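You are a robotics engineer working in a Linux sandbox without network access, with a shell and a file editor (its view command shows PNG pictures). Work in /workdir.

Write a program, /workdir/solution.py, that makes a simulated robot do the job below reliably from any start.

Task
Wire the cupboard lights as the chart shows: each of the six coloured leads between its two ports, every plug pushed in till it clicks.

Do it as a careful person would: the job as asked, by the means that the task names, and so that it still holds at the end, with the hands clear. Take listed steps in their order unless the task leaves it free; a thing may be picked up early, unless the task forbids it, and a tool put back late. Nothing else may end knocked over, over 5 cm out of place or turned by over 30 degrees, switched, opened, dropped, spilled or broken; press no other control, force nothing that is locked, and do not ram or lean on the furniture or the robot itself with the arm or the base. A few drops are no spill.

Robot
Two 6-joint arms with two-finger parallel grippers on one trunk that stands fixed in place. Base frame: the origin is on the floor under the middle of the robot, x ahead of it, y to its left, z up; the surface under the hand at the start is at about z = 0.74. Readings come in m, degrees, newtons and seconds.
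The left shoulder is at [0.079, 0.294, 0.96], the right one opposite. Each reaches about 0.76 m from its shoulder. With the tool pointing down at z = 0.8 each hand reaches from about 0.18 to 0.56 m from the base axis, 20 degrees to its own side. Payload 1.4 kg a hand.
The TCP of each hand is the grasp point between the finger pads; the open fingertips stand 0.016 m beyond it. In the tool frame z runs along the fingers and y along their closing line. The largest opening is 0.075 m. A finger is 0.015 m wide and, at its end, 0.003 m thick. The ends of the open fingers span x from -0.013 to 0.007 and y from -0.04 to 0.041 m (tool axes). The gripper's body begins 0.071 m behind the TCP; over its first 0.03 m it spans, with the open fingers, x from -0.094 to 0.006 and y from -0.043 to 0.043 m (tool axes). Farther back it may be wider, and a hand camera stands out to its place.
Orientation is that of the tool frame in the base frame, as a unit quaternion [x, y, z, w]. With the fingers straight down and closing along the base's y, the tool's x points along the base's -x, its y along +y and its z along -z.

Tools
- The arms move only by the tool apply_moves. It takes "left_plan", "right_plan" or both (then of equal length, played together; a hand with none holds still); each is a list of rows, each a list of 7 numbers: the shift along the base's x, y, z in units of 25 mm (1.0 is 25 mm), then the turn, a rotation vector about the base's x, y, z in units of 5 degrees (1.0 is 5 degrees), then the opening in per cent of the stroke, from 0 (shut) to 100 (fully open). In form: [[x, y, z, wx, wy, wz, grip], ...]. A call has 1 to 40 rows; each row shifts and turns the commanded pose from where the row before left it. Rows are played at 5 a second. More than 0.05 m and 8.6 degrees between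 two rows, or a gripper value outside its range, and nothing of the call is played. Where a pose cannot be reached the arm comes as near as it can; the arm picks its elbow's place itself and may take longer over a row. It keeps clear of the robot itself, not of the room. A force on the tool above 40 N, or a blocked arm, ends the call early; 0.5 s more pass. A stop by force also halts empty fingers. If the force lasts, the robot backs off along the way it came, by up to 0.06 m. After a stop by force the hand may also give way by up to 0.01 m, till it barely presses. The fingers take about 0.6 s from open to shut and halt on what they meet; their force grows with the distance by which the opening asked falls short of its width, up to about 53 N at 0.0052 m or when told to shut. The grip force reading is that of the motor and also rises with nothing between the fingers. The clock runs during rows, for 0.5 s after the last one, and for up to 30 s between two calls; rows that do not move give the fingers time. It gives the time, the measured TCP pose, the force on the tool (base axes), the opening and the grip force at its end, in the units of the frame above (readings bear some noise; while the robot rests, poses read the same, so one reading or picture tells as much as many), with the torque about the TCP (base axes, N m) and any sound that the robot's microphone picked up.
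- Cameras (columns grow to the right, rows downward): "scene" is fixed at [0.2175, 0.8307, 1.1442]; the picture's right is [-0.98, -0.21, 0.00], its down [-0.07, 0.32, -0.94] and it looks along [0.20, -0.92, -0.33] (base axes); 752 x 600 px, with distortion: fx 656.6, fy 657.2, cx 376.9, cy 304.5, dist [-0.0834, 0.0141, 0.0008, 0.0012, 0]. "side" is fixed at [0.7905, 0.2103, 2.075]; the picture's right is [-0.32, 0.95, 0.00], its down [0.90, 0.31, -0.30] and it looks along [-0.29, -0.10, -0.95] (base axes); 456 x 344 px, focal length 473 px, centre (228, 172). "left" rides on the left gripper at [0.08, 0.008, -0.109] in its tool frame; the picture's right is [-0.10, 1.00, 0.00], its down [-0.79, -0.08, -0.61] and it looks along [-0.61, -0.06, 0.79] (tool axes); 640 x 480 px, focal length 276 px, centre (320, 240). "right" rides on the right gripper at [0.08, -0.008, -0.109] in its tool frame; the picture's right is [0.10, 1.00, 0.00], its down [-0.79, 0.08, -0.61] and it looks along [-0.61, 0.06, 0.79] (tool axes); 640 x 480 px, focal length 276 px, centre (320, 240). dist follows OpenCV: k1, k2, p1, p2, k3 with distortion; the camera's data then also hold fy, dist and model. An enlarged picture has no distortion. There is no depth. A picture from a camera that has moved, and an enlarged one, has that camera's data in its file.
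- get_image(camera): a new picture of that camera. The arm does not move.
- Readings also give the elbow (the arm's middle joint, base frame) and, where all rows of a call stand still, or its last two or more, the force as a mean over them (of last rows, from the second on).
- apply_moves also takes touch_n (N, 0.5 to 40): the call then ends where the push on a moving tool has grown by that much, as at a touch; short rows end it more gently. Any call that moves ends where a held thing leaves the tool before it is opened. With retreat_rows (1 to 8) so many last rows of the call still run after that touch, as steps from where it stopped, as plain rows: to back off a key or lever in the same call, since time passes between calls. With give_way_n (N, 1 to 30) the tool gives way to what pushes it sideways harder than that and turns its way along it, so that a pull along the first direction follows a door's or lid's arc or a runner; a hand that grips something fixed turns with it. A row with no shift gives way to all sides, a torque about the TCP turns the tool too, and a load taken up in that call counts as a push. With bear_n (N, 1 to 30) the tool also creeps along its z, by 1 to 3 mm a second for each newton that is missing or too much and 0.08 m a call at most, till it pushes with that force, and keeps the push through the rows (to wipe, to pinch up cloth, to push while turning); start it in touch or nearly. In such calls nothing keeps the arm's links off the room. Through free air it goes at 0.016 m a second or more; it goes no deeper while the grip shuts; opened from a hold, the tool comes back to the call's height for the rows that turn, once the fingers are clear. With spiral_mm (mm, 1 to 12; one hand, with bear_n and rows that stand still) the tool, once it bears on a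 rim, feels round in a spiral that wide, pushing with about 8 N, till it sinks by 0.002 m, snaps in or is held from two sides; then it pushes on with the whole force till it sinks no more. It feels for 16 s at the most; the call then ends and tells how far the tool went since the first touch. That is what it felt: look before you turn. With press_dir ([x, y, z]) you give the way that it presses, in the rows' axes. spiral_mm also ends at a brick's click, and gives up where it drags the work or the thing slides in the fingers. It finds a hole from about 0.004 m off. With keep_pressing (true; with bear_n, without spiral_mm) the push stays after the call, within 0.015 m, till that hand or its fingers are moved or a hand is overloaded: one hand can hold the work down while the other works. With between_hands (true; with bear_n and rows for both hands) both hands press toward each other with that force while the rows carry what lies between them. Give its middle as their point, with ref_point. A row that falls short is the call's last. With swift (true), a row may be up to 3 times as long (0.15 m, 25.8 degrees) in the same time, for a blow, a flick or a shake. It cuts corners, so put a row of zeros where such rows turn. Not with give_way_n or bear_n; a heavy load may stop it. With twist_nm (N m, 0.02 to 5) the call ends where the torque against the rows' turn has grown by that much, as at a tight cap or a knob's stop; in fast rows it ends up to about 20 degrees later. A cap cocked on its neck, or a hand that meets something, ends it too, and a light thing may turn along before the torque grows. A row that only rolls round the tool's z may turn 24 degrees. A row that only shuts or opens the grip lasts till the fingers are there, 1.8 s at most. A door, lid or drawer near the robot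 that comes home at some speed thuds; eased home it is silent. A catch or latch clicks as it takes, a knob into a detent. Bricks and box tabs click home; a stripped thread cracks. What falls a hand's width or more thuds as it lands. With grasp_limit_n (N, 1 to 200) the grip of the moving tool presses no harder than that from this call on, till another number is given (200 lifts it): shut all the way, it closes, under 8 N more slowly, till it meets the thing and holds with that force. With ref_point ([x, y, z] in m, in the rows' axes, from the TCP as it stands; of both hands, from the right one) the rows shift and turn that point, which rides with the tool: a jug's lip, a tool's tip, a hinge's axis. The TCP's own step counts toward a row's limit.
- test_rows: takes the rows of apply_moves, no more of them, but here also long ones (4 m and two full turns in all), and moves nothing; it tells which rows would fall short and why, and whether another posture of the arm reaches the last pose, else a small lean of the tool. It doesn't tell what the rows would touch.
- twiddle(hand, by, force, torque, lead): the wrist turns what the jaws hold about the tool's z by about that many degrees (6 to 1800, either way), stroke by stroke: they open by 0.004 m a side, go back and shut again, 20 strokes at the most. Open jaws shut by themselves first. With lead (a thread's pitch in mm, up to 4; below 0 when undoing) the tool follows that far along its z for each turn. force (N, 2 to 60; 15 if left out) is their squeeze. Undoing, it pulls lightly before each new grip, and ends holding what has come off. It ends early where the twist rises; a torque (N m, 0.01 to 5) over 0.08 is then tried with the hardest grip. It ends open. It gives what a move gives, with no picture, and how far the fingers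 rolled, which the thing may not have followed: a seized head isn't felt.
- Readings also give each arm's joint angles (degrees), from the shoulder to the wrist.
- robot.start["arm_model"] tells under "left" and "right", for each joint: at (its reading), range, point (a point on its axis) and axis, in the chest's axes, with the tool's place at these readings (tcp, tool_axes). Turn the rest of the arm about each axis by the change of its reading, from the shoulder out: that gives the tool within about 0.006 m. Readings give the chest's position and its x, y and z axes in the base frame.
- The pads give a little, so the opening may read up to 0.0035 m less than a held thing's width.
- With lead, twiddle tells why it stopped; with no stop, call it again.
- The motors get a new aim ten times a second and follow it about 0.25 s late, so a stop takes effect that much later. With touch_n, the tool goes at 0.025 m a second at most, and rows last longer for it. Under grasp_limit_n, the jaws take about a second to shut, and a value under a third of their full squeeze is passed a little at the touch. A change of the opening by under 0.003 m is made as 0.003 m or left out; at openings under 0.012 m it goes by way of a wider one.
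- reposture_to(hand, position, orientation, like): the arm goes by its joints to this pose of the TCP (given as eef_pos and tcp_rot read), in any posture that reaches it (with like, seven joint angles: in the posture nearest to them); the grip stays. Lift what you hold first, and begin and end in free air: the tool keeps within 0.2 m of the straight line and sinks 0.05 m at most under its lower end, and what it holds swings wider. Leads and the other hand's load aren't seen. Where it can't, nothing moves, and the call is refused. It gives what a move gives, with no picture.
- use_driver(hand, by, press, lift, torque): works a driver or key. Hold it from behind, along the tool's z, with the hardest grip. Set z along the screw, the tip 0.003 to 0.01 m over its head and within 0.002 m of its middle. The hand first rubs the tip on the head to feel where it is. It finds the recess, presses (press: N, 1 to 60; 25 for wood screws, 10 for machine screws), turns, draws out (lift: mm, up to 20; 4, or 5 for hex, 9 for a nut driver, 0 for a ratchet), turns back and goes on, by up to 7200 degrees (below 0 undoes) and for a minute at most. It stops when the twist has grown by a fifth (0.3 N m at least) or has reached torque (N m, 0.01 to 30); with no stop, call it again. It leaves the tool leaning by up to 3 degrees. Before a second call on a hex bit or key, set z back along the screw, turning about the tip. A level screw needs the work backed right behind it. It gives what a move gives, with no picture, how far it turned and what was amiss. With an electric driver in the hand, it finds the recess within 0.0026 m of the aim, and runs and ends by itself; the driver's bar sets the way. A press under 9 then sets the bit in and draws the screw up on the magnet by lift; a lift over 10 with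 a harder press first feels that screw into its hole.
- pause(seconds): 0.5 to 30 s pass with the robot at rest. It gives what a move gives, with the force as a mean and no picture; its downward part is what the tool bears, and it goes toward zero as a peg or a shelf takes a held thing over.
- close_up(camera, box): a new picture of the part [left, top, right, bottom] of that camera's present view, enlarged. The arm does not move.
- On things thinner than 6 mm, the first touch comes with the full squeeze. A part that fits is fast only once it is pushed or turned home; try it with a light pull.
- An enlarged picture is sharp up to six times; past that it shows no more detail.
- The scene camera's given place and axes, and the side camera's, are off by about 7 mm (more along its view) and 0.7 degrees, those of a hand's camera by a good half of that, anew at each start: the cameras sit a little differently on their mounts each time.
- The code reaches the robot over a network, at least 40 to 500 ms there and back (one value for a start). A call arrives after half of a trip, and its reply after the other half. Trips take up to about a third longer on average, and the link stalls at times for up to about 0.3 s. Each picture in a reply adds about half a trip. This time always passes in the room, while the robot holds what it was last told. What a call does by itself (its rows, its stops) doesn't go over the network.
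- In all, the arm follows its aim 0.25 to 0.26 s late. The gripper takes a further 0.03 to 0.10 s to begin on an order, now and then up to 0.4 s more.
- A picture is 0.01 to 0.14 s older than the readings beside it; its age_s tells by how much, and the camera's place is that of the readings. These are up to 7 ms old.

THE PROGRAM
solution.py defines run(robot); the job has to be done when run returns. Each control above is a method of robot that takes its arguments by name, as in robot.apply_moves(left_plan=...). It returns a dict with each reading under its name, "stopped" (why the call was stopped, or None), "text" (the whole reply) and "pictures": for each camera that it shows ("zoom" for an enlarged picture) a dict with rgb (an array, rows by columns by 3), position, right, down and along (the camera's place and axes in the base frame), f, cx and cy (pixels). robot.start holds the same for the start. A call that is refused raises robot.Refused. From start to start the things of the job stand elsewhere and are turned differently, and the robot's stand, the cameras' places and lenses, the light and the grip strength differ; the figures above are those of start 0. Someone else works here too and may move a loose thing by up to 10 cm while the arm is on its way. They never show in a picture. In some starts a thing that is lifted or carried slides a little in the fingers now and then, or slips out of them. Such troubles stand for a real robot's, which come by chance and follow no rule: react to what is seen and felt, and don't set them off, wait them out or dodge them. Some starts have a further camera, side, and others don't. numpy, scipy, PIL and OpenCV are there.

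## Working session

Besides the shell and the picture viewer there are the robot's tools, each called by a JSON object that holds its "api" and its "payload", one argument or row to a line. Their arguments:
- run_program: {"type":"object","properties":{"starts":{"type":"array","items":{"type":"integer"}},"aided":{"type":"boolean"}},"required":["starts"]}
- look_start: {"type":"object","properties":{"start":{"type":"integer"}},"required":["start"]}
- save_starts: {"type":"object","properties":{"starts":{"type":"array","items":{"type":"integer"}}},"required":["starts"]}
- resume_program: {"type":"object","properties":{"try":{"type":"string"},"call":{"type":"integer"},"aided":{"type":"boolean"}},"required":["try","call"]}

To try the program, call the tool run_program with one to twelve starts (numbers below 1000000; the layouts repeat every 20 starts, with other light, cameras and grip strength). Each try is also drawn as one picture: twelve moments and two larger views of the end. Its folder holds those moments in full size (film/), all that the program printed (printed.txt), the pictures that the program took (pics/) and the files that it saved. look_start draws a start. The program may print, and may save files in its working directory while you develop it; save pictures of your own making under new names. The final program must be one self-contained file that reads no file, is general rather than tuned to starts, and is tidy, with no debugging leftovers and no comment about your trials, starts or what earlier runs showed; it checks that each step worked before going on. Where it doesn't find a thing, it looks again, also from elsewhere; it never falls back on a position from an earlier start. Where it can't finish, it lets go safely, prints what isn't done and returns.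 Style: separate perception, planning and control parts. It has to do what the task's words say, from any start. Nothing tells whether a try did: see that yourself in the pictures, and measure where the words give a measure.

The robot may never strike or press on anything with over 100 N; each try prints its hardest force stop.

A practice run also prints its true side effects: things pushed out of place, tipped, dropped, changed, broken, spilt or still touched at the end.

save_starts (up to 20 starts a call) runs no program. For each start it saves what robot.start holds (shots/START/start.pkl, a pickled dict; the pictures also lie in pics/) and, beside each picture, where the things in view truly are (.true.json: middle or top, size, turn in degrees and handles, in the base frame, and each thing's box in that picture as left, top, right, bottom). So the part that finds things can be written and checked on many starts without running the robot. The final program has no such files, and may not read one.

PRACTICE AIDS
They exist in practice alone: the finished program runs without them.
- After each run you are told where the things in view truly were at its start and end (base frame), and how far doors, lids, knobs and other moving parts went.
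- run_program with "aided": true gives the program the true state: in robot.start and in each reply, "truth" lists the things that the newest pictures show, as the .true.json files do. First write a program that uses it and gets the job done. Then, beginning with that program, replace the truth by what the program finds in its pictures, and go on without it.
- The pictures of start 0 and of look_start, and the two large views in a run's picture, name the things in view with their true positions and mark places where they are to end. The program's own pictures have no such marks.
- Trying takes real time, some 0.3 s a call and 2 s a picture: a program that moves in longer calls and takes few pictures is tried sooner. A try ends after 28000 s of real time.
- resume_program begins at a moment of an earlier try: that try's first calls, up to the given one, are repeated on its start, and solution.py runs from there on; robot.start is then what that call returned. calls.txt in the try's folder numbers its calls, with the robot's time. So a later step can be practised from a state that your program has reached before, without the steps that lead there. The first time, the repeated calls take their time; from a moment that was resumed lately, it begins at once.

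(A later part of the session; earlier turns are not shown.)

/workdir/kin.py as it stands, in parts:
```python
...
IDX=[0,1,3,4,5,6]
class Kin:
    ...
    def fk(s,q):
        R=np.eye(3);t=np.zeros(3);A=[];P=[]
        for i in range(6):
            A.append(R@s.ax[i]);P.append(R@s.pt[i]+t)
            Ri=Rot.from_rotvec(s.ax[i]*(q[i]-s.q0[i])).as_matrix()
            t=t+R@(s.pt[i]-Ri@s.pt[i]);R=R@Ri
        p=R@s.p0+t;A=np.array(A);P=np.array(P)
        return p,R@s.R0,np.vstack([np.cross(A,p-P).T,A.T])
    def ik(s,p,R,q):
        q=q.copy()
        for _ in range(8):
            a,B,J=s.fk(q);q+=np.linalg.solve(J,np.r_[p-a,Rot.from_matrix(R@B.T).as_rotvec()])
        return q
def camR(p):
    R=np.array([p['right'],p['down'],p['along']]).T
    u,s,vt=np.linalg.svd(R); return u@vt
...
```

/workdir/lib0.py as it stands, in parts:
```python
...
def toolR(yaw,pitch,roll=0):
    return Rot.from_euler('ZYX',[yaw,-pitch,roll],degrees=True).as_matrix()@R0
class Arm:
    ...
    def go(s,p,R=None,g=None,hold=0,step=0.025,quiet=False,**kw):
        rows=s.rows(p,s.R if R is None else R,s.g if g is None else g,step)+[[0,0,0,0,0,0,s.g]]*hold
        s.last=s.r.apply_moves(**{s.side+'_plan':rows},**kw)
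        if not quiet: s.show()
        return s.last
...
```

```bash
cd /workdir; cat > geo.py <<'E'
import pickle,numpy as np,cv2
from scipy.optimize import least_squares
np.set_printoptions(precision=4,suppress=True,linewidth=200)
L=pickle.load(open('runs/005_start0/log.pkl','rb'));R,C=pickle.load(open('runs/005_start0/ba2.pkl','rb'))
f=276.2
def proj(i,X):
    q=(X-C[i])@R[i];return q[...,:2]/q[...,2:]*f+[320,240]
def ray(i,uv): d=R[i]@np.array([(uv[0]-320)/f,(uv[1]-240)/f,1]); return d/np.linalg.norm(d)
def tri(obs):
    A=np.zeros((3,3));b=np.zeros(3)
    for i,uv in obs:
        d=ray(i,uv);M=np.eye(3)-np.outer(d,d);A+=M;b+=M@C[i]
    return np.linalg.solve(A,b)
def rect(i,o,u,v,W,H,s):
    a,b=np.meshgrid(np.arange(W)*s,np.arange(H)*s);m=(proj(i,o+a[...,None]*u+b[...,None]*v)-0.5).astype(np.float32)
    return cv2.remap(L[i]['pic']['rgb'],m[...,0],m[...,1],cv2.INTER_CUBIC)
if __name__=='__main__':
    a=tri([(0,(254,138)),(1,(409,131)),(2,(573,131))]);b=tri([(0,(17,163)),(1,(157,159)),(2,(297,151))]);print(a,b)
    ey=a-b;ey[2]=0;ey/=np.linalg.norm(ey);ez=np.array([0,0,1.]);ex=np.cross(ey,ez)
    pickle.dump((a,ex,ey,ez),open('v/frame.pkl','wb'))
    o=a+ey*0.20+ez*0.04
    cv2.imwrite('v/a.png',np.vstack([rect(i,o,-ey,-ez,1650,200,0.0004) for i in (0,1,2,5,10,11,15)])[:,:,::-1])
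E
python3 geo.py
```

```text
[0.5499 0.1788 0.764 ] [ 0.5514 -0.0838  0.7675]
```

View /workdir/v/a.png

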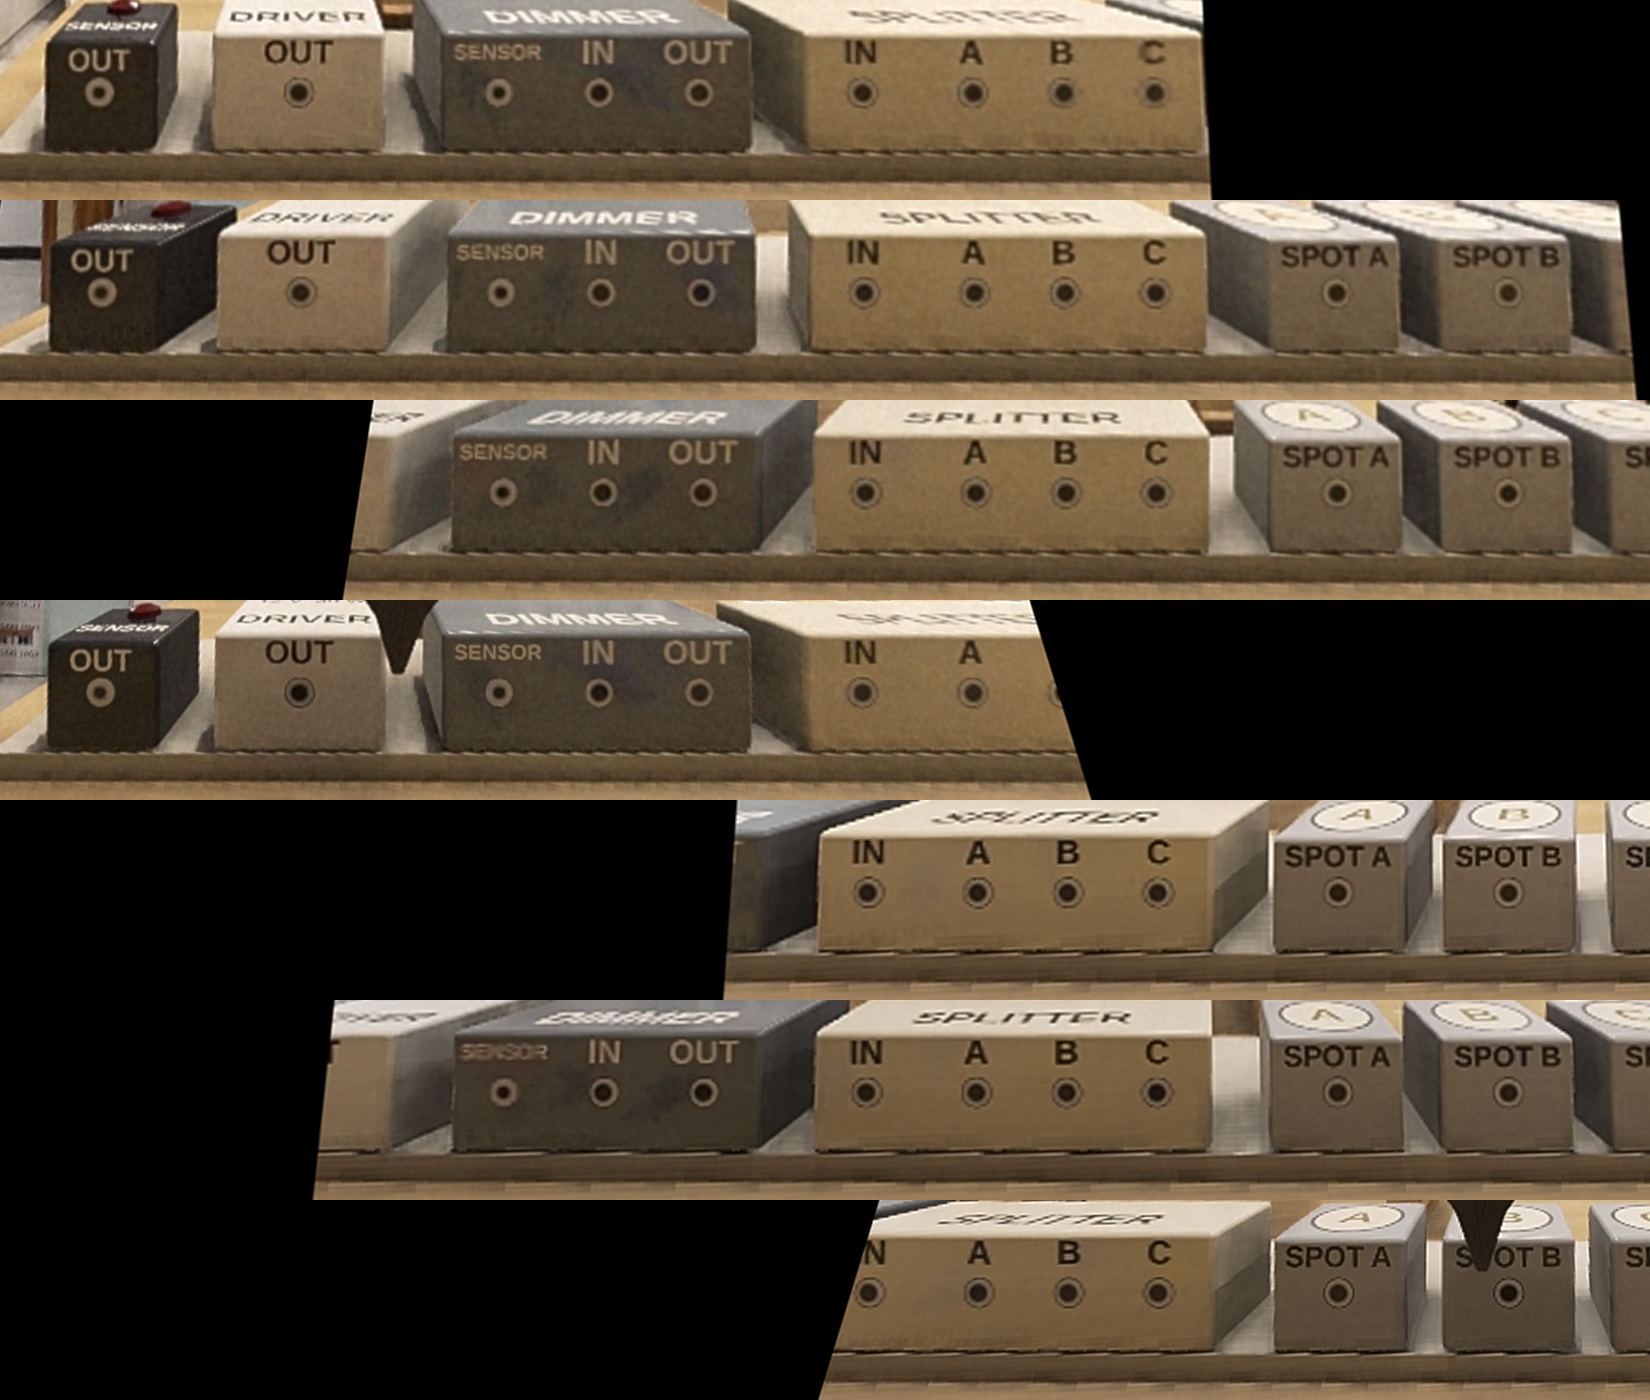

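```bash
cd /workdir; cat > geo2.py <<'E'
from geo import *
a,ex,ey,ez=pickle.load(open('v/frame.pkl','rb'))
S=np.array([0,80,160,200,240,305,349,385,421,494,562,630])*1e-3
g=np.arange(-14,15)*0.4;r=np.hypot(*np.meshgrid(g,g))
def tmpl(h): 
    t=np.clip((r-h)/0.8+0.5,0,1); w=np.clip((5.0-r)/0.8+.5,0,1); t=(t-(t*w).sum()/w.sum())*w; return (t/np.abs(t).sum()*2).astype(np.float32)
P=[]
for k,s in enumerate(S):
    obs=[]
    for i in range(20):
        if i in (9,19): continue
        c=a-ey*(s-0.160)+ez*0.003;uv=proj(i,c)
        if not(15<uv[0]<625 and 10<uv[1]<190): continue
        o=c+ey*0.012+ez*0.012
        im=np.log(cv2.cvtColor(rect(i,o,-ey,-ez,61,61,0.0004),cv2.COLOR_RGB2GRAY).astype(np.float32)+8)
        m=cv2.matchTemplate(im,tmpl(2.0 if k in(0,2) else 3.0),cv2.TM_CCORR);_,v,_,(x,y)=cv2.minMaxLoc(m)
        if v<0.3 or min(x,y)<1 or max(x,y)>31: continue
        dx=(m[y,x-1]-m[y,x+1])/2/(m[y,x-1]-2*m[y,x]+m[y,x+1]);dy=(m[y-1,x]-m[y+1,x])/2/(m[y-1,x]-2*m[y,x]+m[y+1,x])
        obs.append((i,proj(i,o-ey*(x+dx+14)*.0004-ez*(y+dy+14)*.0004)))
    X=tri(obs);P.append(X);print(k,len(obs),X,np.round([np.linalg.norm(proj(i,X)-uv) for i,uv in obs],1))
P=np.array(P);print(((P-P[0])@np.array([ex,-ey,ez]).T*1e3).round(2))
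_,_,X=pickle.load(open('runs/005_start0/ba.pkl','rb'));Rb,Cb,_=pickle.load(open('runs/005_start0/ba.pkl','rb'))
X=(X-Cb[1])@Rb[1]@R[1].T*1.0031+C[1];Y=(X-P[0])@np.array([ex,ey,ez]).T*1e3
t=Y[(Y[:,2]<-25)&(Y[:,2]>-45)&(Y[:,0]<0)];print(np.sort(t[:,2]).round(1))
t=Y[(Y[:,2]>18)&(Y[:,2]<28)&(Y[:,0]<80)];print(np.sort(t[:,2]).round(1))
t=Y[(Y[:,2]>30)&(Y[:,0]<350)&(Y[:,0]>80)&(Y[:,1]<-50)&(Y[:,1]>-600)];print(t[np.argsort(t[:,2])][::12].round(0))
o=P[0]+ey*0.08+ex*0.14
cv2.imwrite('v/a.png',np.vstack([rect(i,o+ez*h,-ey,-ex,1600,360,0.0005) for i,h in ((6,0.023),(16,0.023),(6,-0.023))])[:,:,::-1])
E
python3 geo2.py
```

```text
0 6 [0.5504 0.3397 0.7665] [0.1 0.  0.1 0.1 0.2 0.1]
1 6 [0.5508 0.2594 0.7665] [0.1 0.  0.  0.1 0.2 0.1]
2 9 [0.5512 0.1789 0.7665] [0.1 0.1 0.1 0.2 0.2 0.1 0.1 0.  0.2]
3 9 [0.5513 0.1387 0.7666] [0.1 0.1 0.1 0.1 0.2 0.1 0.1 0.1 0.1]
4 11 [0.5516 0.0984 0.7665] [0.1 0.  0.1 0.2 0.1 0.2 0.  0.2 0.  0.  0.4]
5 14 [0.5518 0.0329 0.7665] [0.1 0.  0.1 0.1 0.1 0.1 0.  0.1 0.2 0.1 0.  0.1 0.2 0.4]
6 14 [ 0.5518 -0.0113  0.7666] [0.1 0.  0.1 0.2 0.1 0.1 0.1 0.1 0.1 0.  0.1 0.1 0.2 0.2]
7 13 [ 0.5519 -0.0476  0.7667] [0.1 0.  0.1 0.1 0.  0.1 0.1 0.1 0.1 0.1 0.1 0.1 0.2]
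8 13 [ 0.552  -0.0838  0.7667] [0.1 0.  0.1 0.  0.1 0.1 0.1 0.1 0.1 0.1 0.1 0.1 0.1]
9 9 [ 0.5521 -0.1561  0.7668] [0.1 0.1 0.  0.1 0.1 0.2 0.2 0.1 0.1]
10 8 [ 0.5522 -0.2244  0.7669] [0.  0.2 0.1 0.2 0.3 0.2 0.1 0.4]
11 4 [ 0.5522 -0.2926  0.7671] [0.1 0.2 0.2 0.3]
[[  0.     0.     0.  ]
 [ -0.13  80.38   0.04]
 [ -0.12 160.8    0.04]
 [ -0.25 201.06   0.08]
 [ -0.2  241.34   0.02]
 [ -0.38 306.82   0.05]
 [ -0.57 351.09   0.11]
 [ -0.7  387.31   0.18]
 [ -0.83 423.52   0.22]
 [ -1.11 495.88   0.33]
 [ -1.37 564.13   0.42]
 [ -1.82 632.3    0.64]]
[]
[18.3 18.3 18.5 18.6 18.6 18.6 18.7 18.7 18.7 19.  19.6 19.6 19.6 19.8 19.8 19.8 19.8 19.9 20.  20.  20.  20.  20.  20.  20.1 20.2 20.2 20.2 20.2 20.3 20.3 20.5 21.1 21.2 21.5 21.6 21.6 21.6 21.9
 22.7 23.9 24.1 24.3 24.3 24.4 24.6 24.7]
[[ 164. -295.   31.]
 [ 165. -228.   34.]
 [ 165. -357.   34.]
 [ 165. -298.   35.]
 [ 166. -319.   37.]
 [ 167. -221.   37.]
 [ 166. -366.   38.]
 [ 167. -321.   39.]
 [ 167. -404.   40.]
 [ 167. -351.   42.]
 [ 167. -399.   42.]
 [ 172. -390.   59.]
 [ 173. -347.   61.]
 [ 173. -429.   63.]
 [ 174. -192.   64.]
 [ 178. -164.   79.]
 [ 178. -322.   80.]
 [ 181. -123.   82.]
 [ 178. -442.   83.]
 [ 178. -504.   84.]
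 [ 180. -172.   86.]
 [ 182. -352.   94.]
 [ 186. -186.  104.]
 [ 186. -322.  106.]
 [ 205. -183.  170.]
 [ 214. -230.  204.]
 [ 217. -379.  216.]
 [ 107. -349.  223.]
 [ 226. -193.  244.]
 [ 236. -228.  279.]
 [ 240. -143.  292.]]
```

View /workdir/v/a.png

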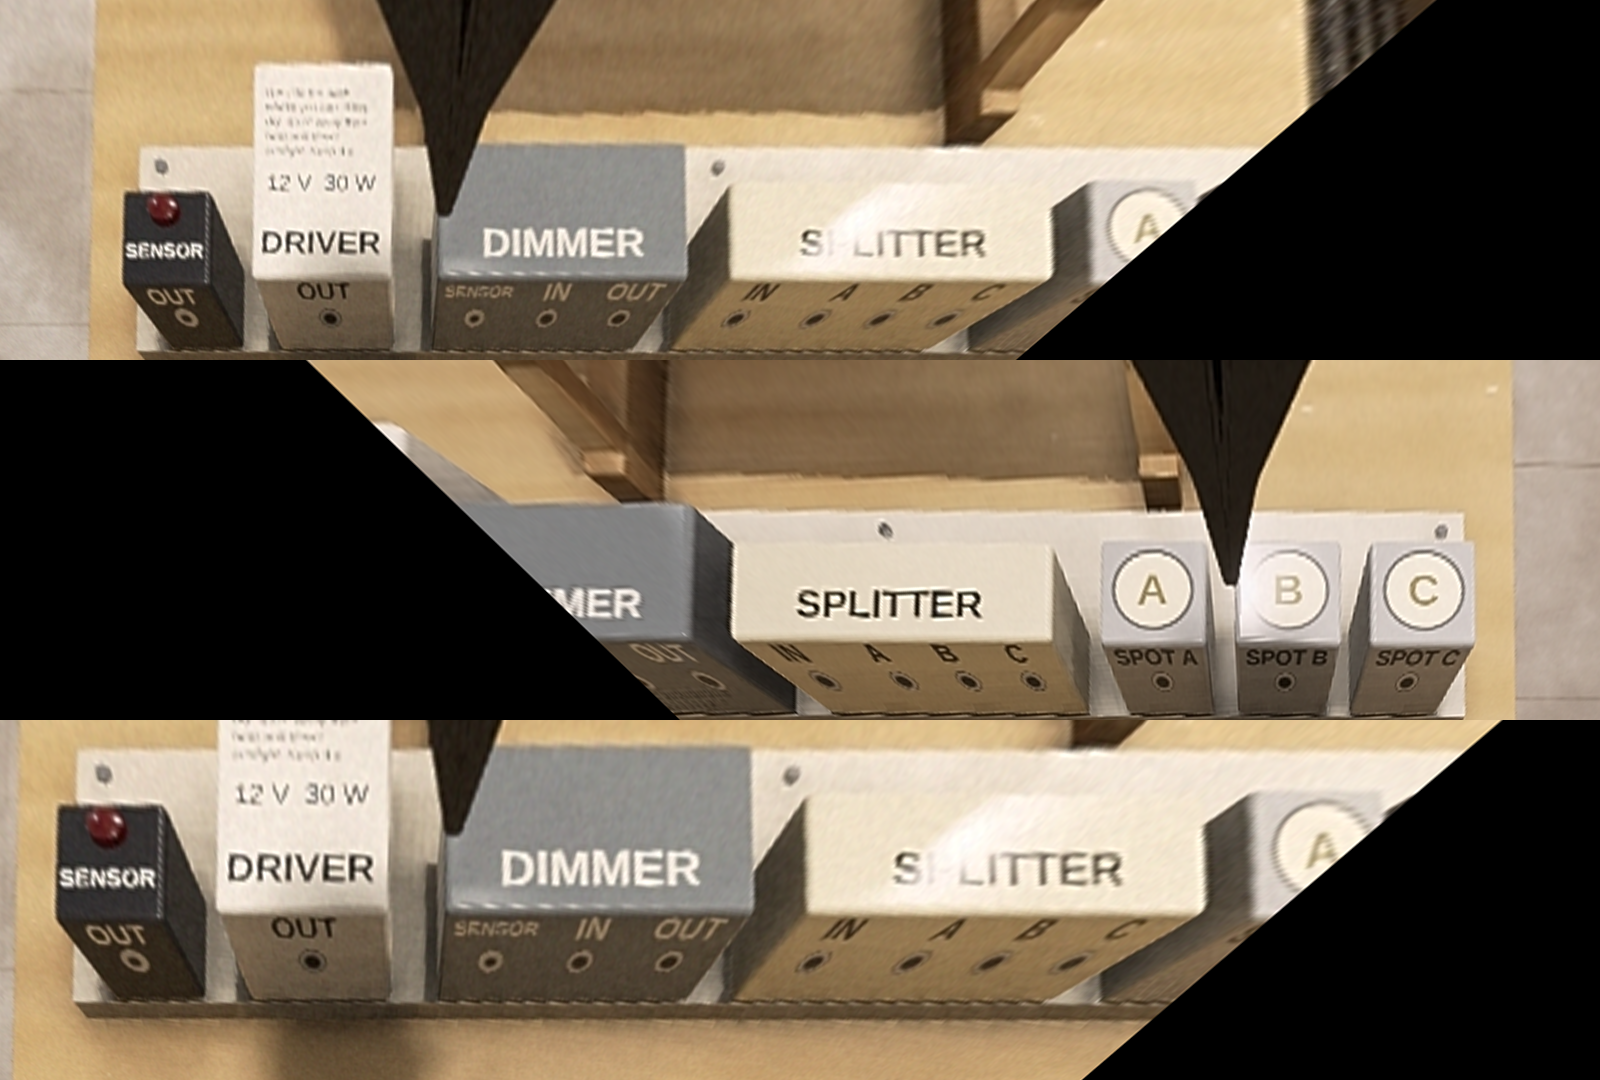

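```bash
cd /workdir; (cat lib0.py; sed -n '/^IDX/,/^def camR/p' kin.py | head -n -1; cat <<'E'
def run(robot):
    A={s:Arm(robot,s) for s in ('left','right')};K={s:Kin(robot.start,s) for s in A}
    log=[]
    def both(u,n=1,hold=0,tag='',**kw):
        pl={}
        for s in A:
            rows=[]
            for uu in u[s]:
                p,R,_=K[s].fk(uu);rows+=A[s].rows(p,R,0,step=1,ang=100)
            pl[s+'_plan']=rows+[[0]*7]*hold
        r=robot.apply_moves(**pl,**kw)
        log.append((tag,{s:u[s][-1] for s in A},{k:v for k,v in r.items() if k!='pictures'}))
        return r
    u0={}
    for s,sg in (('left',1),('right',-1)):
        A[s].go([0.49,0.17*sg,0.84],toolR(0,30),g=0,quiet=True);u0[s]=K[s].ik(A[s].p,A[s].R,np.radians(A[s].last[s+'_joint angles'])[IDX])
    amp=np.radians([1.5,2.5,2.5,2.5,2,2])*[1,1,1,-1,1,1]
    for t in np.r_[np.linspace(0,1,7),np.linspace(1,-1,17)[1:],np.linspace(-1,1,17)[1:]]:
        both({s:[u0[s]+amp*t] for s in A},hold=1,tag='stair')
    rng=np.random.default_rng(0)
    for i in range(30):
        d=rng.uniform(-1,1,6)*amp*0.9
        prev=log[-1][1]
        both({s:[(prev[s]+u0[s]+d)/2,u0[s]+d] for s in A},hold=1,tag='rand')
        if i%3==0: both({s:[u0[s]+d] for s in A},hold=5,tag='hold')
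    for i in range(8):
        d=rng.uniform(-1,1,6)*amp*0.4
        both({s:[u0[s]+d] for s in A},tag='pre')
        both({s:[u0[s]+d+np.radians([.5,1.3,1.2,1,.7,.7])*[1,1,1,-1,1,1]*a for a in (1.2,-1.2,-1.1,1.05,1,-.95,-.9,.85,.8,-.75,-.7,.6,.5,-.4,0)] for s in A},hold=2,tag='dither')
    pickle.dump((robot.start['arm_model'],robot.start['chest position'],log),open('log.pkl','wb'))
E
) > solution.py
```

```text
(no output)
```

{"api": "run_program", "payload": {
  "starts": [0,3]
}}

```text
start 0: the program ran to its end; ended at 144 s after 97 calls; force stops 0; side effects: none; picture: runs/006_start0/film.png
truly, at the start (base frame, m): red lead middle [0.323, 0.278, 0.743]; red plug middle [0.424, 0.331, 0.746], turned -77.0 degrees; red plug middle [0.437, 0.273, 0.746], turned -77.0 degrees; black lead middle [0.36, 0.193, 0.744]; black plug middle [0.471, 0.224, 0.746], turned -88.0 degrees; black plug middle [0.473, 0.164, 0.747], turned -93.0 degrees; blue lead middle [0.35, 0.129, 0.744]; blue plug middle [0.46, 0.086, 0.746], turned -121.0 degrees; blue plug middle [0.42, 0.047, 0.746], turned -123.0 degrees; yellow lead middle [0.328, -0.052, 0.743]; yellow plug middle [0.437, -0.021, 0.746], turned -89.0 degrees; yellow plug middle [0.438, -0.081, 0.746], turned -89.0 degrees; green lead middle [0.263, -0.192, 0.744]; green plug middle [0.349, -0.117, 0.746], turned -64.0 degrees; green plug middle [0.375, -0.172, 0.747], turned -66.0 degrees; purple lead middle [0.298, -0.241, 0.743]
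truly, at the end (base frame, m): red lead middle [0.323, 0.278, 0.743]; red plug middle [0.424, 0.331, 0.746], turned -77.0 degrees; red plug middle [0.437, 0.273, 0.746], turned -77.0 degrees; black lead middle [0.36, 0.193, 0.744]; black plug middle [0.471, 0.224, 0.746], turned -88.0 degrees; black plug middle [0.473, 0.164, 0.747], turned -93.0 degrees; blue lead middle [0.35, 0.129, 0.744]; blue plug middle [0.46, 0.086, 0.746], turned -121.0 degrees; blue plug middle [0.42, 0.047, 0.746], turned -123.0 degrees; yellow lead middle [0.328, -0.052, 0.743]; yellow plug middle [0.437, -0.021, 0.746], turned -89.0 degrees; yellow plug middle [0.438, -0.081, 0.746], turned -89.0 degrees; green lead middle [0.263, -0.192, 0.744]; green plug middle [0.349, -0.117, 0.746], turned -64.0 degrees; green plug middle [0.375, -0.172, 0.747], turned -66.0 degrees; purple lead middle [0.298, -0.241, 0.743]

start 3: the program ran to its end; ended at 147 s after 97 calls; force stops 0; side effects: none; picture: runs/006_start3/film.png
truly, at the start (base frame, m): red lead middle [0.341, 0.22, 0.743]; red plug middle [0.452, 0.25, 0.746], turned -90.0 degrees; red plug middle [0.451, 0.19, 0.746], turned -90.0 degrees; black lead middle [0.332, 0.135, 0.743]; black plug middle [0.448, 0.148, 0.746], turned -99.0 degrees; black plug middle [0.438, 0.088, 0.746], turned -99.0 degrees; blue lead middle [0.347, -0.025, 0.743]; blue plug middle [0.457, 0.004, 0.746], turned -91.0 degrees; blue plug middle [0.457, -0.056, 0.746], turned -91.0 degrees; yellow lead middle [0.35, -0.137, 0.743]; yellow plug middle [0.455, -0.094, 0.746], turned -83.0 degrees; yellow plug middle [0.462, -0.154, 0.746], turned -83.0 degrees; green lead middle [0.275, -0.257, 0.743]; green plug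 middle [0.383, -0.223, 0.746], turned -88.0 degrees; green plug middle [0.386, -0.283, 0.746], turned -88.0 degrees; purple lead middle [0.318, -0.45, 0.743]
truly, at the end (base frame, m): red lead middle [0.341, 0.22, 0.743]; red plug middle [0.452, 0.25, 0.746], turned -90.0 degrees; red plug middle [0.451, 0.19, 0.746], turned -90.0 degrees; black lead middle [0.332, 0.135, 0.743]; black plug middle [0.448, 0.148, 0.746], turned -99.0 degrees; black plug middle [0.438, 0.088, 0.746], turned -99.0 degrees; blue lead middle [0.347, -0.025, 0.743]; blue plug middle [0.457, 0.004, 0.746], turned -91.0 degrees; blue plug middle [0.457, -0.056, 0.746], turned -91.0 degrees; yellow lead middle [0.35, -0.137, 0.743]; yellow plug middle [0.455, -0.094, 0.746], turned -83.0 degrees; yellow plug middle [0.462, -0.154, 0.746], turned -83.0 degrees; green lead middle [0.275, -0.257, 0.743]; green plug middle [0.383, -0.223, 0.746], turned -88.0 degrees; green plug middle [0.386, -0.283, 0.746], turned -88.0 degrees; purple lead middle [0.318, -0.45, 0.743]
```

```bash
cd /workdir; cat > an1.py <<'E'
from kin import *
for run in ('006_start0','006_start3'):
  am,cp,log=pickle.load(open(f'runs/{run}/log.pkl','rb'))
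  for s in ('left','right'):
    K=Kin(dict(arm_model=am,**{'chest position':cp}),s)
    U=[];Q=[];T=[];tags=[]
    for tag,u,r in log:
        q=np.radians(r[s+'_joint angles'])[IDX];p,R,J=K.fk(q)
        U.append(u[s]);Q.append(q);T.append(J.T@np.r_[r[s+'_ft_force'],r[s+'_ft_torque']]);tags.append(tag)
    U,Q,T=map(np.array,(U,Q,T));lag=np.degrees(Q-U);tags=np.array(tags)
    print(run,s)
    if run=='006_start0' and s=='left':
        for i in range(39): print(np.degrees(U[i]-U[0]).round(1),lag[i].round(1),T[i].round(2))
        for i in range(40,60): print(tags[i],np.degrees(U[i]-Q[i-1]).round(1),lag[i].round(1))
    for j in range(6):
        c=np.polyfit(Q[:,j]-U[:,j],T[:,j],1);print(' K',j,c.round(2),np.std(T[:,j]-np.polyval(c,Q[:,j]-U[:,j])).round(3),end=';')
    print('\n dither',lag[tags=='dither'].mean(0).round(2),lag[tags=='dither'].std(0).round(2))
    st=lag[:39]; print(' stair min/max',st.min(0).round(1),st.max(0).round(1))
E
python3 an1.py
```

```text
006_start0 left
[0. 0. 0. 0. 0. 0.] [-0.1 -0.5 -0.4  0.1 -0.4  0.5] [-0.23 -0.79 -0.64 -0.19  0.05  0.  ]
[ 0.3  0.4  0.4 -0.4  0.3  0.3] [-0.1 -0.4 -0.7  0.4 -0.4  0.1] [-0.53 -0.23  0.23  0.25  0.17 -0.08]
[ 0.5  0.8  0.8 -0.8  0.7  0.7] [-0.2 -0.5 -0.6  0.3 -0.5 -0.2] [-0.61 -0.76 -0.3   0.06  0.25 -0.11]
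[ 0.8  1.2  1.2 -1.2  1.   1. ] [-0.1 -0.6 -0.5  0.2 -0.2 -0.1] [-0.4  -0.64 -0.34 -0.01  0.13 -0.06]
[ 1.   1.7  1.7 -1.7  1.3  1.3] [-0.3 -0.2 -0.4  0.3 -0.4 -0.2] [ 0.03 -0.14  0.67  0.55 -0.02 -0.08]
[ 1.2  2.1  2.1 -2.1  1.7  1.7] [-0.3 -0.6 -0.6  0.1 -0.7 -0.3] [ 0.2  -0.65 -0.71 -0.29 -0.08 -0.04]
[ 1.5  2.5  2.5 -2.5  2.   2. ] [-0.3 -0.5 -0.6  0.3 -0.5 -0.2] [-0.36 -0.79 -0.39 -0.01  0.15 -0.07]
[ 1.3  2.2  2.2 -2.2  1.8  1.7] [-0.1 -0.1 -0.2 -0.1 -0.3 -0.1] [ 0.07 -0.56 -0.61 -0.26 -0.03  0.01]
[ 1.1  1.9  1.9 -1.9  1.5  1.5] [-0.1  0.2  0.1 -0.2 -0.1  0.2] [-0.41 -0.01 -0.07 -0.06  0.17  0.01]
[ 0.9  1.6  1.6 -1.6  1.2  1.2] [ 0.2  0.5  0.3 -0.1  0.1  0.2] [-0.11  0.16 -0.02 -0.06  0.02  0.04]
[ 0.8  1.2  1.2 -1.2  1.   1. ] [ 0.3  0.8  0.5 -0.3  0.4  0.4] [ 0.05  1.08  1.35  0.63 -0.05 -0.02]
[ 0.6  0.9  0.9 -0.9  0.8  0.8] [ 0.3  0.9  0.8 -0.6  0.2  0.3] [ 0.21  0.65 -0.31 -0.51 -0.11  0.08]
[ 0.4  0.6  0.6 -0.6  0.5  0.5] [ 0.2  1.   0.5 -0.3  0.5  0.4] [-0.12  0.79  0.46  0.06  0.02  0.03]
[ 0.2  0.3  0.3 -0.3  0.2  0.3] [ 0.   0.9  0.7 -0.5  0.3  0.2] [-0.06  0.84  0.62  0.16  0.01  0.03]
[0. 0. 0. 0. 0. 0.] [ 0.1  0.9  0.6 -0.4  0.3  0.2] [ 0.47  0.73  0.12 -0.16 -0.21  0.1 ]
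[-0.2 -0.3 -0.3  0.3 -0.2 -0.3] [ 0.1  1.1  0.5 -0.3  0.4  0.3] [0.03 0.68 0.66 0.24 0.01 0.05]
[-0.4 -0.6 -0.6  0.6 -0.5 -0.5] [ 0.2  1.1  0.5 -0.3  0.4  0.3] [ 0.04  0.94  0.77  0.25 -0.04  0.07]
[-0.6 -0.9 -0.9  0.9 -0.8 -0.8] [ 0.2  1.1  0.4 -0.2  0.3  0.3] [ 0.18  0.93  0.72  0.19 -0.07  0.07]
[-0.8 -1.2 -1.2  1.2 -1.  -1. ] [0.2 1.  0.2 0.1 0.2 0.2] [ 0.09  0.41 -0.71 -0.73 -0.07  0.13]
[-0.9 -1.6 -1.6  1.6 -1.2 -1.2] [0.3 1.3 0.  0.2 0.4 0.4] [ 0.11  0.97  0.81  0.25 -0.04  0.01]
[-1.1 -1.9 -1.9  1.9 -1.5 -1.5] [ 0.2  0.8  0.3 -0.1  0.5  0.3] [-0.09  0.31  0.11 -0.03  0.04  0.07]
[-1.3 -2.2 -2.2  2.2 -1.8 -1.7] [ 0.2  1.1  0.4 -0.1  0.5  0.3] [ 0.5   0.71 -0.04 -0.32 -0.18  0.14]
[-1.5 -2.5 -2.5  2.5 -2.  -2. ] [0.2 1.2 0.2 0.1 0.5 0.3] [ 0.39  1.03  0.61  0.06 -0.17  0.08]
[-1.3 -2.2 -2.2  2.2 -1.8 -1.7] [ 0.1  0.8 -0.1  0.4  0.3  0.1] [ 0.17 -0.05 -0.84 -0.66 -0.05  0.09]
[-1.1 -1.9 -1.9  1.9 -1.5 -1.5] [-0.1  0.5 -0.5  0.7  0.1 -0.1] [-0.05  0.01 -0.4  -0.27  0.03 -0.03]
[-0.9 -1.6 -1.6  1.6 -1.2 -1.2] [-0.   0.2 -0.6  0.4 -0.1 -0.2] [-0.26  0.42  0.84  0.48  0.05 -0.1 ]
[-0.8 -1.2 -1.2  1.2 -1.  -1. ] [-0.2 -0.1 -0.5  0.3 -0.3 -0.3] [-0.4  -0.61 -0.95 -0.5   0.14 -0.07]
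[-0.6 -0.9 -0.9  0.9 -0.8 -0.8] [-0.1 -0.3 -0.5  0.4 -0.4 -0.2] [-0.09 -0.1   0.42  0.37  0.02 -0.06]
[-0.4 -0.6 -0.6  0.6 -0.5 -0.5] [-0.2 -0.6 -0.5  0.3 -0.5 -0.3] [ 0.05 -0.59 -0.66 -0.29 -0.01 -0.03]
[-0.2 -0.3 -0.3  0.3 -0.2 -0.3] [-0.1 -0.6 -0.5  0.4 -0.3 -0.3] [-0.29 -0.25 -0.28 -0.09  0.09 -0.08]
[0. 0. 0. 0. 0. 0.] [-0.3 -0.7 -0.4  0.1 -0.4 -0.3] [ 0.12 -0.48 -0.5  -0.18 -0.06  0.01]
[ 0.2  0.3  0.3 -0.3  0.2  0.3] [ 0.  -0.6 -0.5  0.4 -0.2 -0.2] [-0.26 -0.09 -0.06 -0.02  0.08 -0.09]
[ 0.4  0.6  0.6 -0.6  0.5  0.5] [-0.1 -0.9 -0.3  0.2 -0.3 -0.3] [-0.15 -0.73 -0.57 -0.16  0.04 -0.07]
[ 0.6  0.9  0.9 -0.9  0.8  0.8] [-0.1 -0.5 -0.5  0.5 -0.4 -0.4] [ 0.12 -0.72 -0.68 -0.24 -0.07  0.01]
[ 0.8  1.2  1.2 -1.2  1.   1. ] [-0.2 -0.6 -0.5  0.3 -0.6 -0.4] [ 0.07 -0.68 -0.75 -0.34 -0.04 -0.04]
[ 0.9  1.6  1.6 -1.6  1.2  1.2] [-0.1 -0.5 -0.6  0.5 -0.3 -0.5] [-0.4  -0.61 -0.41 -0.09  0.12 -0.03]
[ 1.1  1.9  1.9 -1.9  1.5  1.5] [-0.2 -0.6 -0.4  0.3 -0.5 -0.3] [ 0.05 -0.57 -0.35 -0.04 -0.06 -0.06]
[ 1.3  2.2  2.2 -2.2  1.8  1.7] [-0.1 -0.5 -0.7  0.6 -0.3 -0.3] [-0.24 -0.4  -0.2   0.01  0.08 -0.08]
[ 1.5  2.5  2.5 -2.5  2.   2. ] [-0.2 -0.8 -0.4  0.1 -0.5 -0.4] [ 0.3  -0.33 -1.04 -0.65 -0.18  0.06]
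hold [-0.3 -1.1 -0.4  0.3 -0.3 -0.2] [ 0.3  1.   0.4 -0.3  0.3  0.2]
rand [-0.4  1.1  1.8 -3.8 -0.2 -3.5] [ 0.2 -0.6 -0.7  0.3  0.1  0.4]
rand [ 0.4 -2.5  1.6  3.1  0.   1.6] [-0.2  0.9 -0.3 -0.7 -0.  -0.4]
rand [-1.3  0.8 -2.9  0.9 -0.7  0.8] [ 0.2 -0.6  1.1 -0.5  0.3 -0.4]
hold [-0.2  0.6 -1.1  0.5 -0.3  0.4] [ 0.2 -0.6  1.1 -0.5  0.3 -0.4]
rand [ 0.7  0.4  3.3 -3.3 -0.2  0.4] [-0.2 -0.4 -0.4  0.1  0.1 -0.2]
rand [ 0.4  0.5 -3.5  1.1 -0.7 -1.1] [-0.1 -0.3  0.7 -0.6  0.3  0.4]
rand [-0.5  2.5  2.9  2.2 -0.1 -0.3] [ 0.2 -0.5 -1.2  0.1  0.1  0.2]
hold [-0.2  0.5  1.2 -0.1 -0.1 -0.2] [ 0.2 -0.4 -1.2  0.1  0.1  0.2]
rand [ 0.1 -2.1 -1.3 -2.5 -1.4  0.9] [-0.   1.3  0.2  1.   0.3 -0.4]
rand [-1.3  0.9  1.6  1.9  2.1 -1.7] [ 0.2 -0.7 -0.4 -0.5 -0.6  0.4]
rand [ 0.4 -2.3 -1.1 -2.  -1.8 -0.4] [-0.1  1.1  0.6  0.8  0.4  0.3]
hold [ 0.1 -1.1 -0.6 -0.8 -0.4 -0.3] [-0.1  1.   0.6  0.8  0.4  0.3]
rand [ 0.3 -0.8 -2.2  0.2 -0.1  1.9] [-0.   0.8  0.8 -0.2  0.1 -0.5]
rand [-0.5  2.5  0.4  2.3  1.1  1.5] [ 0.1 -0.7 -0.4 -0.7 -0.5 -0.5]
rand [ 0.5  0.8  1.  -0.7  0.5  0.7] [-0.2 -0.6 -0.4  0.3 -0.4 -0.2]
hold [ 0.2  0.6  0.4 -0.3  0.4  0.2] [-0.2 -0.6 -0.4  0.3 -0.4 -0.2]
rand [ 1.6 -1.6  1.6 -0.6  0.  -0.5] [-0.2  1.2 -0.8  0.5 -0.   0.2]
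rand [-1.2  0.   0.6 -2.5 -1.5 -0.4] [ 0.3 -0.  -0.3  0.4  0.6  0.3]
rand [ 1.   1.1 -2.9 -0.1  2.6  0.5] [-0.2 -0.8  0.8  0.1 -0.5 -0.3]
 K 0 [31.87 -0.05] 0.246; K 1 [35.49 -0.08] 0.45; K 2 [59.26  0.08] 0.598; K 3 [ 1.03 -0.02] 0.485; K 4 [-3.04  0.01] 0.1; K 5 [ 6.36 -0.01] 0.053;
 dither [ 0.04  0.17  0.06 -0.06  0.05  0.1 ] [0.06 0.11 0.14 0.1  0.1  0.09]
 stair min/max [-0.3 -0.9 -0.7 -0.6 -0.7 -0.5] [0.3 1.3 0.8 0.7 0.5 0.5]
006_start0 right
 K 0 [39.41 -0.01] 0.251; K 1 [33.36 -0.09] 0.462; K 2 [58.41  0.11] 0.713; K 3 [10.14  0.02] 0.51; K 4 [-7.5  -0.02] 0.106; K 5 [ 5.78 -0.  ] 0.053;
 dither [ 0.09  0.22  0.13 -0.08  0.03  0.09] [0.09 0.09 0.18 0.13 0.11 0.08]
 stair min/max [-0.4 -0.6 -0.8 -0.3 -0.7 -0.6] [0.4 1.4 0.5 0.5 0.5 0.6]
006_start3 left
 K 0 [39.79 -0.06] 0.279; K 1 [26.23  0.08] 0.477; K 2 [65.23 -0.12] 0.69; K 3 [4.6  0.04] 0.544; K 4 [-8.9  -0.01] 0.107; K 5 [ 7.58 -0.02] 0.047;
 dither [ 0.13  0.03  0.39 -0.18  0.11  0.16] [0.07 0.19 0.34 0.24 0.07 0.08]
 stair min/max [-0.4 -1.3 -0.4 -0.5 -0.8 -0.6] [0.6 1.1 1.  0.5 0.6 0.8]
006_start3 right
 K 0 [32.22 -0.03] 0.236; K 1 [36.73  0.02] 0.433; K 2 [59.68  0.  ] 0.606; K 3 [5.06 0.03] 0.454; K 4 [-5.88 -0.01] 0.099; K 5 [ 6.36 -0.01] 0.045;
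 dither [ 0.12  0.11  0.13 -0.12  0.14  0.18] [0.1  0.13 0.17 0.17 0.13 0.09]
 stair min/max [-0.4 -1.  -0.8 -0.5 -0.6 -0.4] [0.7 1.2 0.7 0.9 0.8 0.9]
```

```bash
cd /workdir; cat > an2.py <<'E'
from kin import *
import cv2
ims=[]
for s in range(20):
    d=pickle.load(open(f'shots/{s}/start.pkl','rb'));row=[]
    for side in ('left','right'):
        p=d['pictures'][side];R=Rot.from_quat(d[side+'_tcp_rot']).as_matrix();t=np.array(d[side+'_eef_pos']);Rc=camR(p)
        print(s,side[0],(R.T@(p['position']-t)*1e3).round(1),Rot.from_matrix(R.T@Rc).as_rotvec(degrees=True).round(1),end=' | ')
        im=cv2.resize(p['rgb'][170:250,220:440,::-1],None,fx=2,fy=2,interpolation=cv2.INTER_CUBIC)
        for y in (-.0375,.0375):
            q=Rc.T@(t+R@[0,y,0.016]-p['position']);uv=(q[:2]/q[2]*p['f']+[320,240]-[220,170])*2
            cv2.drawMarker(im,tuple(int(v) for v in uv),(0,0,255),cv2.MARKER_CROSS,10,1)
        row.append(im)
    print();ims.append(np.hstack(row))
cv2.imwrite('v/a.png',np.hstack([np.vstack(ims[:6]),np.vstack(ims[6:12])]))
E
python3 an2.py
```

```text
0 l [  80.7    6.1 -109.1] [-28.5 -31.3  91.8] | 0 r [  80.1   -7.8 -108.9] [-30.5 -27.7  81.2] | 
1 l [  78.6    7.5 -109.5] [-28.5 -31.3  91.8] | 1 r [  79.7   -7.7 -109.3] [-30.5 -27.7  81.2] | 
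2 l [  79.1    9.1 -109.6] [-28.3 -31.4  91.6] | 2 r [  80.    -7.6 -109. ] [-30.5 -27.8  81. ] | 
3 l [  78.3    8.2 -109.3] [-28.3 -31.4  91.8] | 3 r [  80.    -7.8 -108.8] [-30.5 -27.9  81.2] | 
4 l [  80.1    9.1 -109. ] [-28.6 -31.2  91.7] | 4 r [  80.2   -7.9 -109. ] [-30.7 -27.6  81.1] | 
5 l [  79.1    9.3 -109.1] [-28.4 -31.4  91.8] | 5 r [  80.3   -7.8 -109. ] [-30.6 -27.8  81.1] | 
6 l [  80.9    7.1 -109.4] [-28.4 -31.4  91.8] | 6 r [  80.4   -7.8 -109.1] [-30.5 -27.8  81.1] | 
7 l [  79.8    6.6 -109.5] [-28.5 -31.3  91.7] | 7 r [  79.9   -7.9 -109.2] [-30.6 -27.6  81.1] | 
8 l [  80.1    7.2 -108.2] [-28.4 -31.3  91.7] | 8 r [  80.1   -8.  -108.9] [-30.6 -27.7  81. ] | 
9 l [  79.7    6.4 -109.5] [-28.5 -31.3  91.7] | 9 r [  80.3   -8.  -108.8] [-30.8 -27.7  81.1] | 
10 l [  80.3    9.  -109.2] [-28.6 -31.3  91.7] | 10 r [  80.3   -8.  -109.3] [-30.6 -27.7  81.2] | 
11 l [  81.6    7.5 -109.4] [-28.4 -31.3  91.8] | 11 r [  80.    -7.9 -109.1] [-30.6 -27.6  81.1] | 
12 l [  79.     7.7 -109.5] [-28.3 -31.4  91.8] | 12 r [  80.    -7.6 -109.2] [-30.5 -27.8  81.2] | 
13 l [  79.8    6.3 -109.4] [-28.3 -31.2  91.7] | 13 r [  79.8   -7.6 -109.2] [-30.4 -27.7  81.1] | 
14 l [  80.4    8.7 -109.5] [-28.5 -31.5  91.7] | 14 r [  79.9   -7.9 -109.3] [-30.7 -27.7  81.1] | 
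15 l [  81.1    7.8 -109.4] [-28.4 -31.5  91.9] | 15 r [  80.2   -7.8 -109. ] [-30.5 -27.7  81.2] | 
16 l [  80.9    9.3 -109.3] [-28.5 -31.3  91.7] | 16 r [  79.7   -7.7 -109. ] [-30.5 -27.6  81.1] | 
17 l [  78.6    6.9 -109.3] [-28.5 -31.3  91.7] | 17 r [  80.2   -7.7 -109.1] [-30.7 -27.8  81.1] | 
18 l [  80.7    8.6 -109.3] [-28.4 -31.3  91.8] | 18 r [  80.4   -7.8 -109.2] [-30.6 -27.7  81.1] | 
19 l [  78.9    7.2 -109.3] [-28.5 -31.3  91.7] | 19 r [  80.    -7.4 -108.9] [-30.7 -27.9  81.1] | 
```

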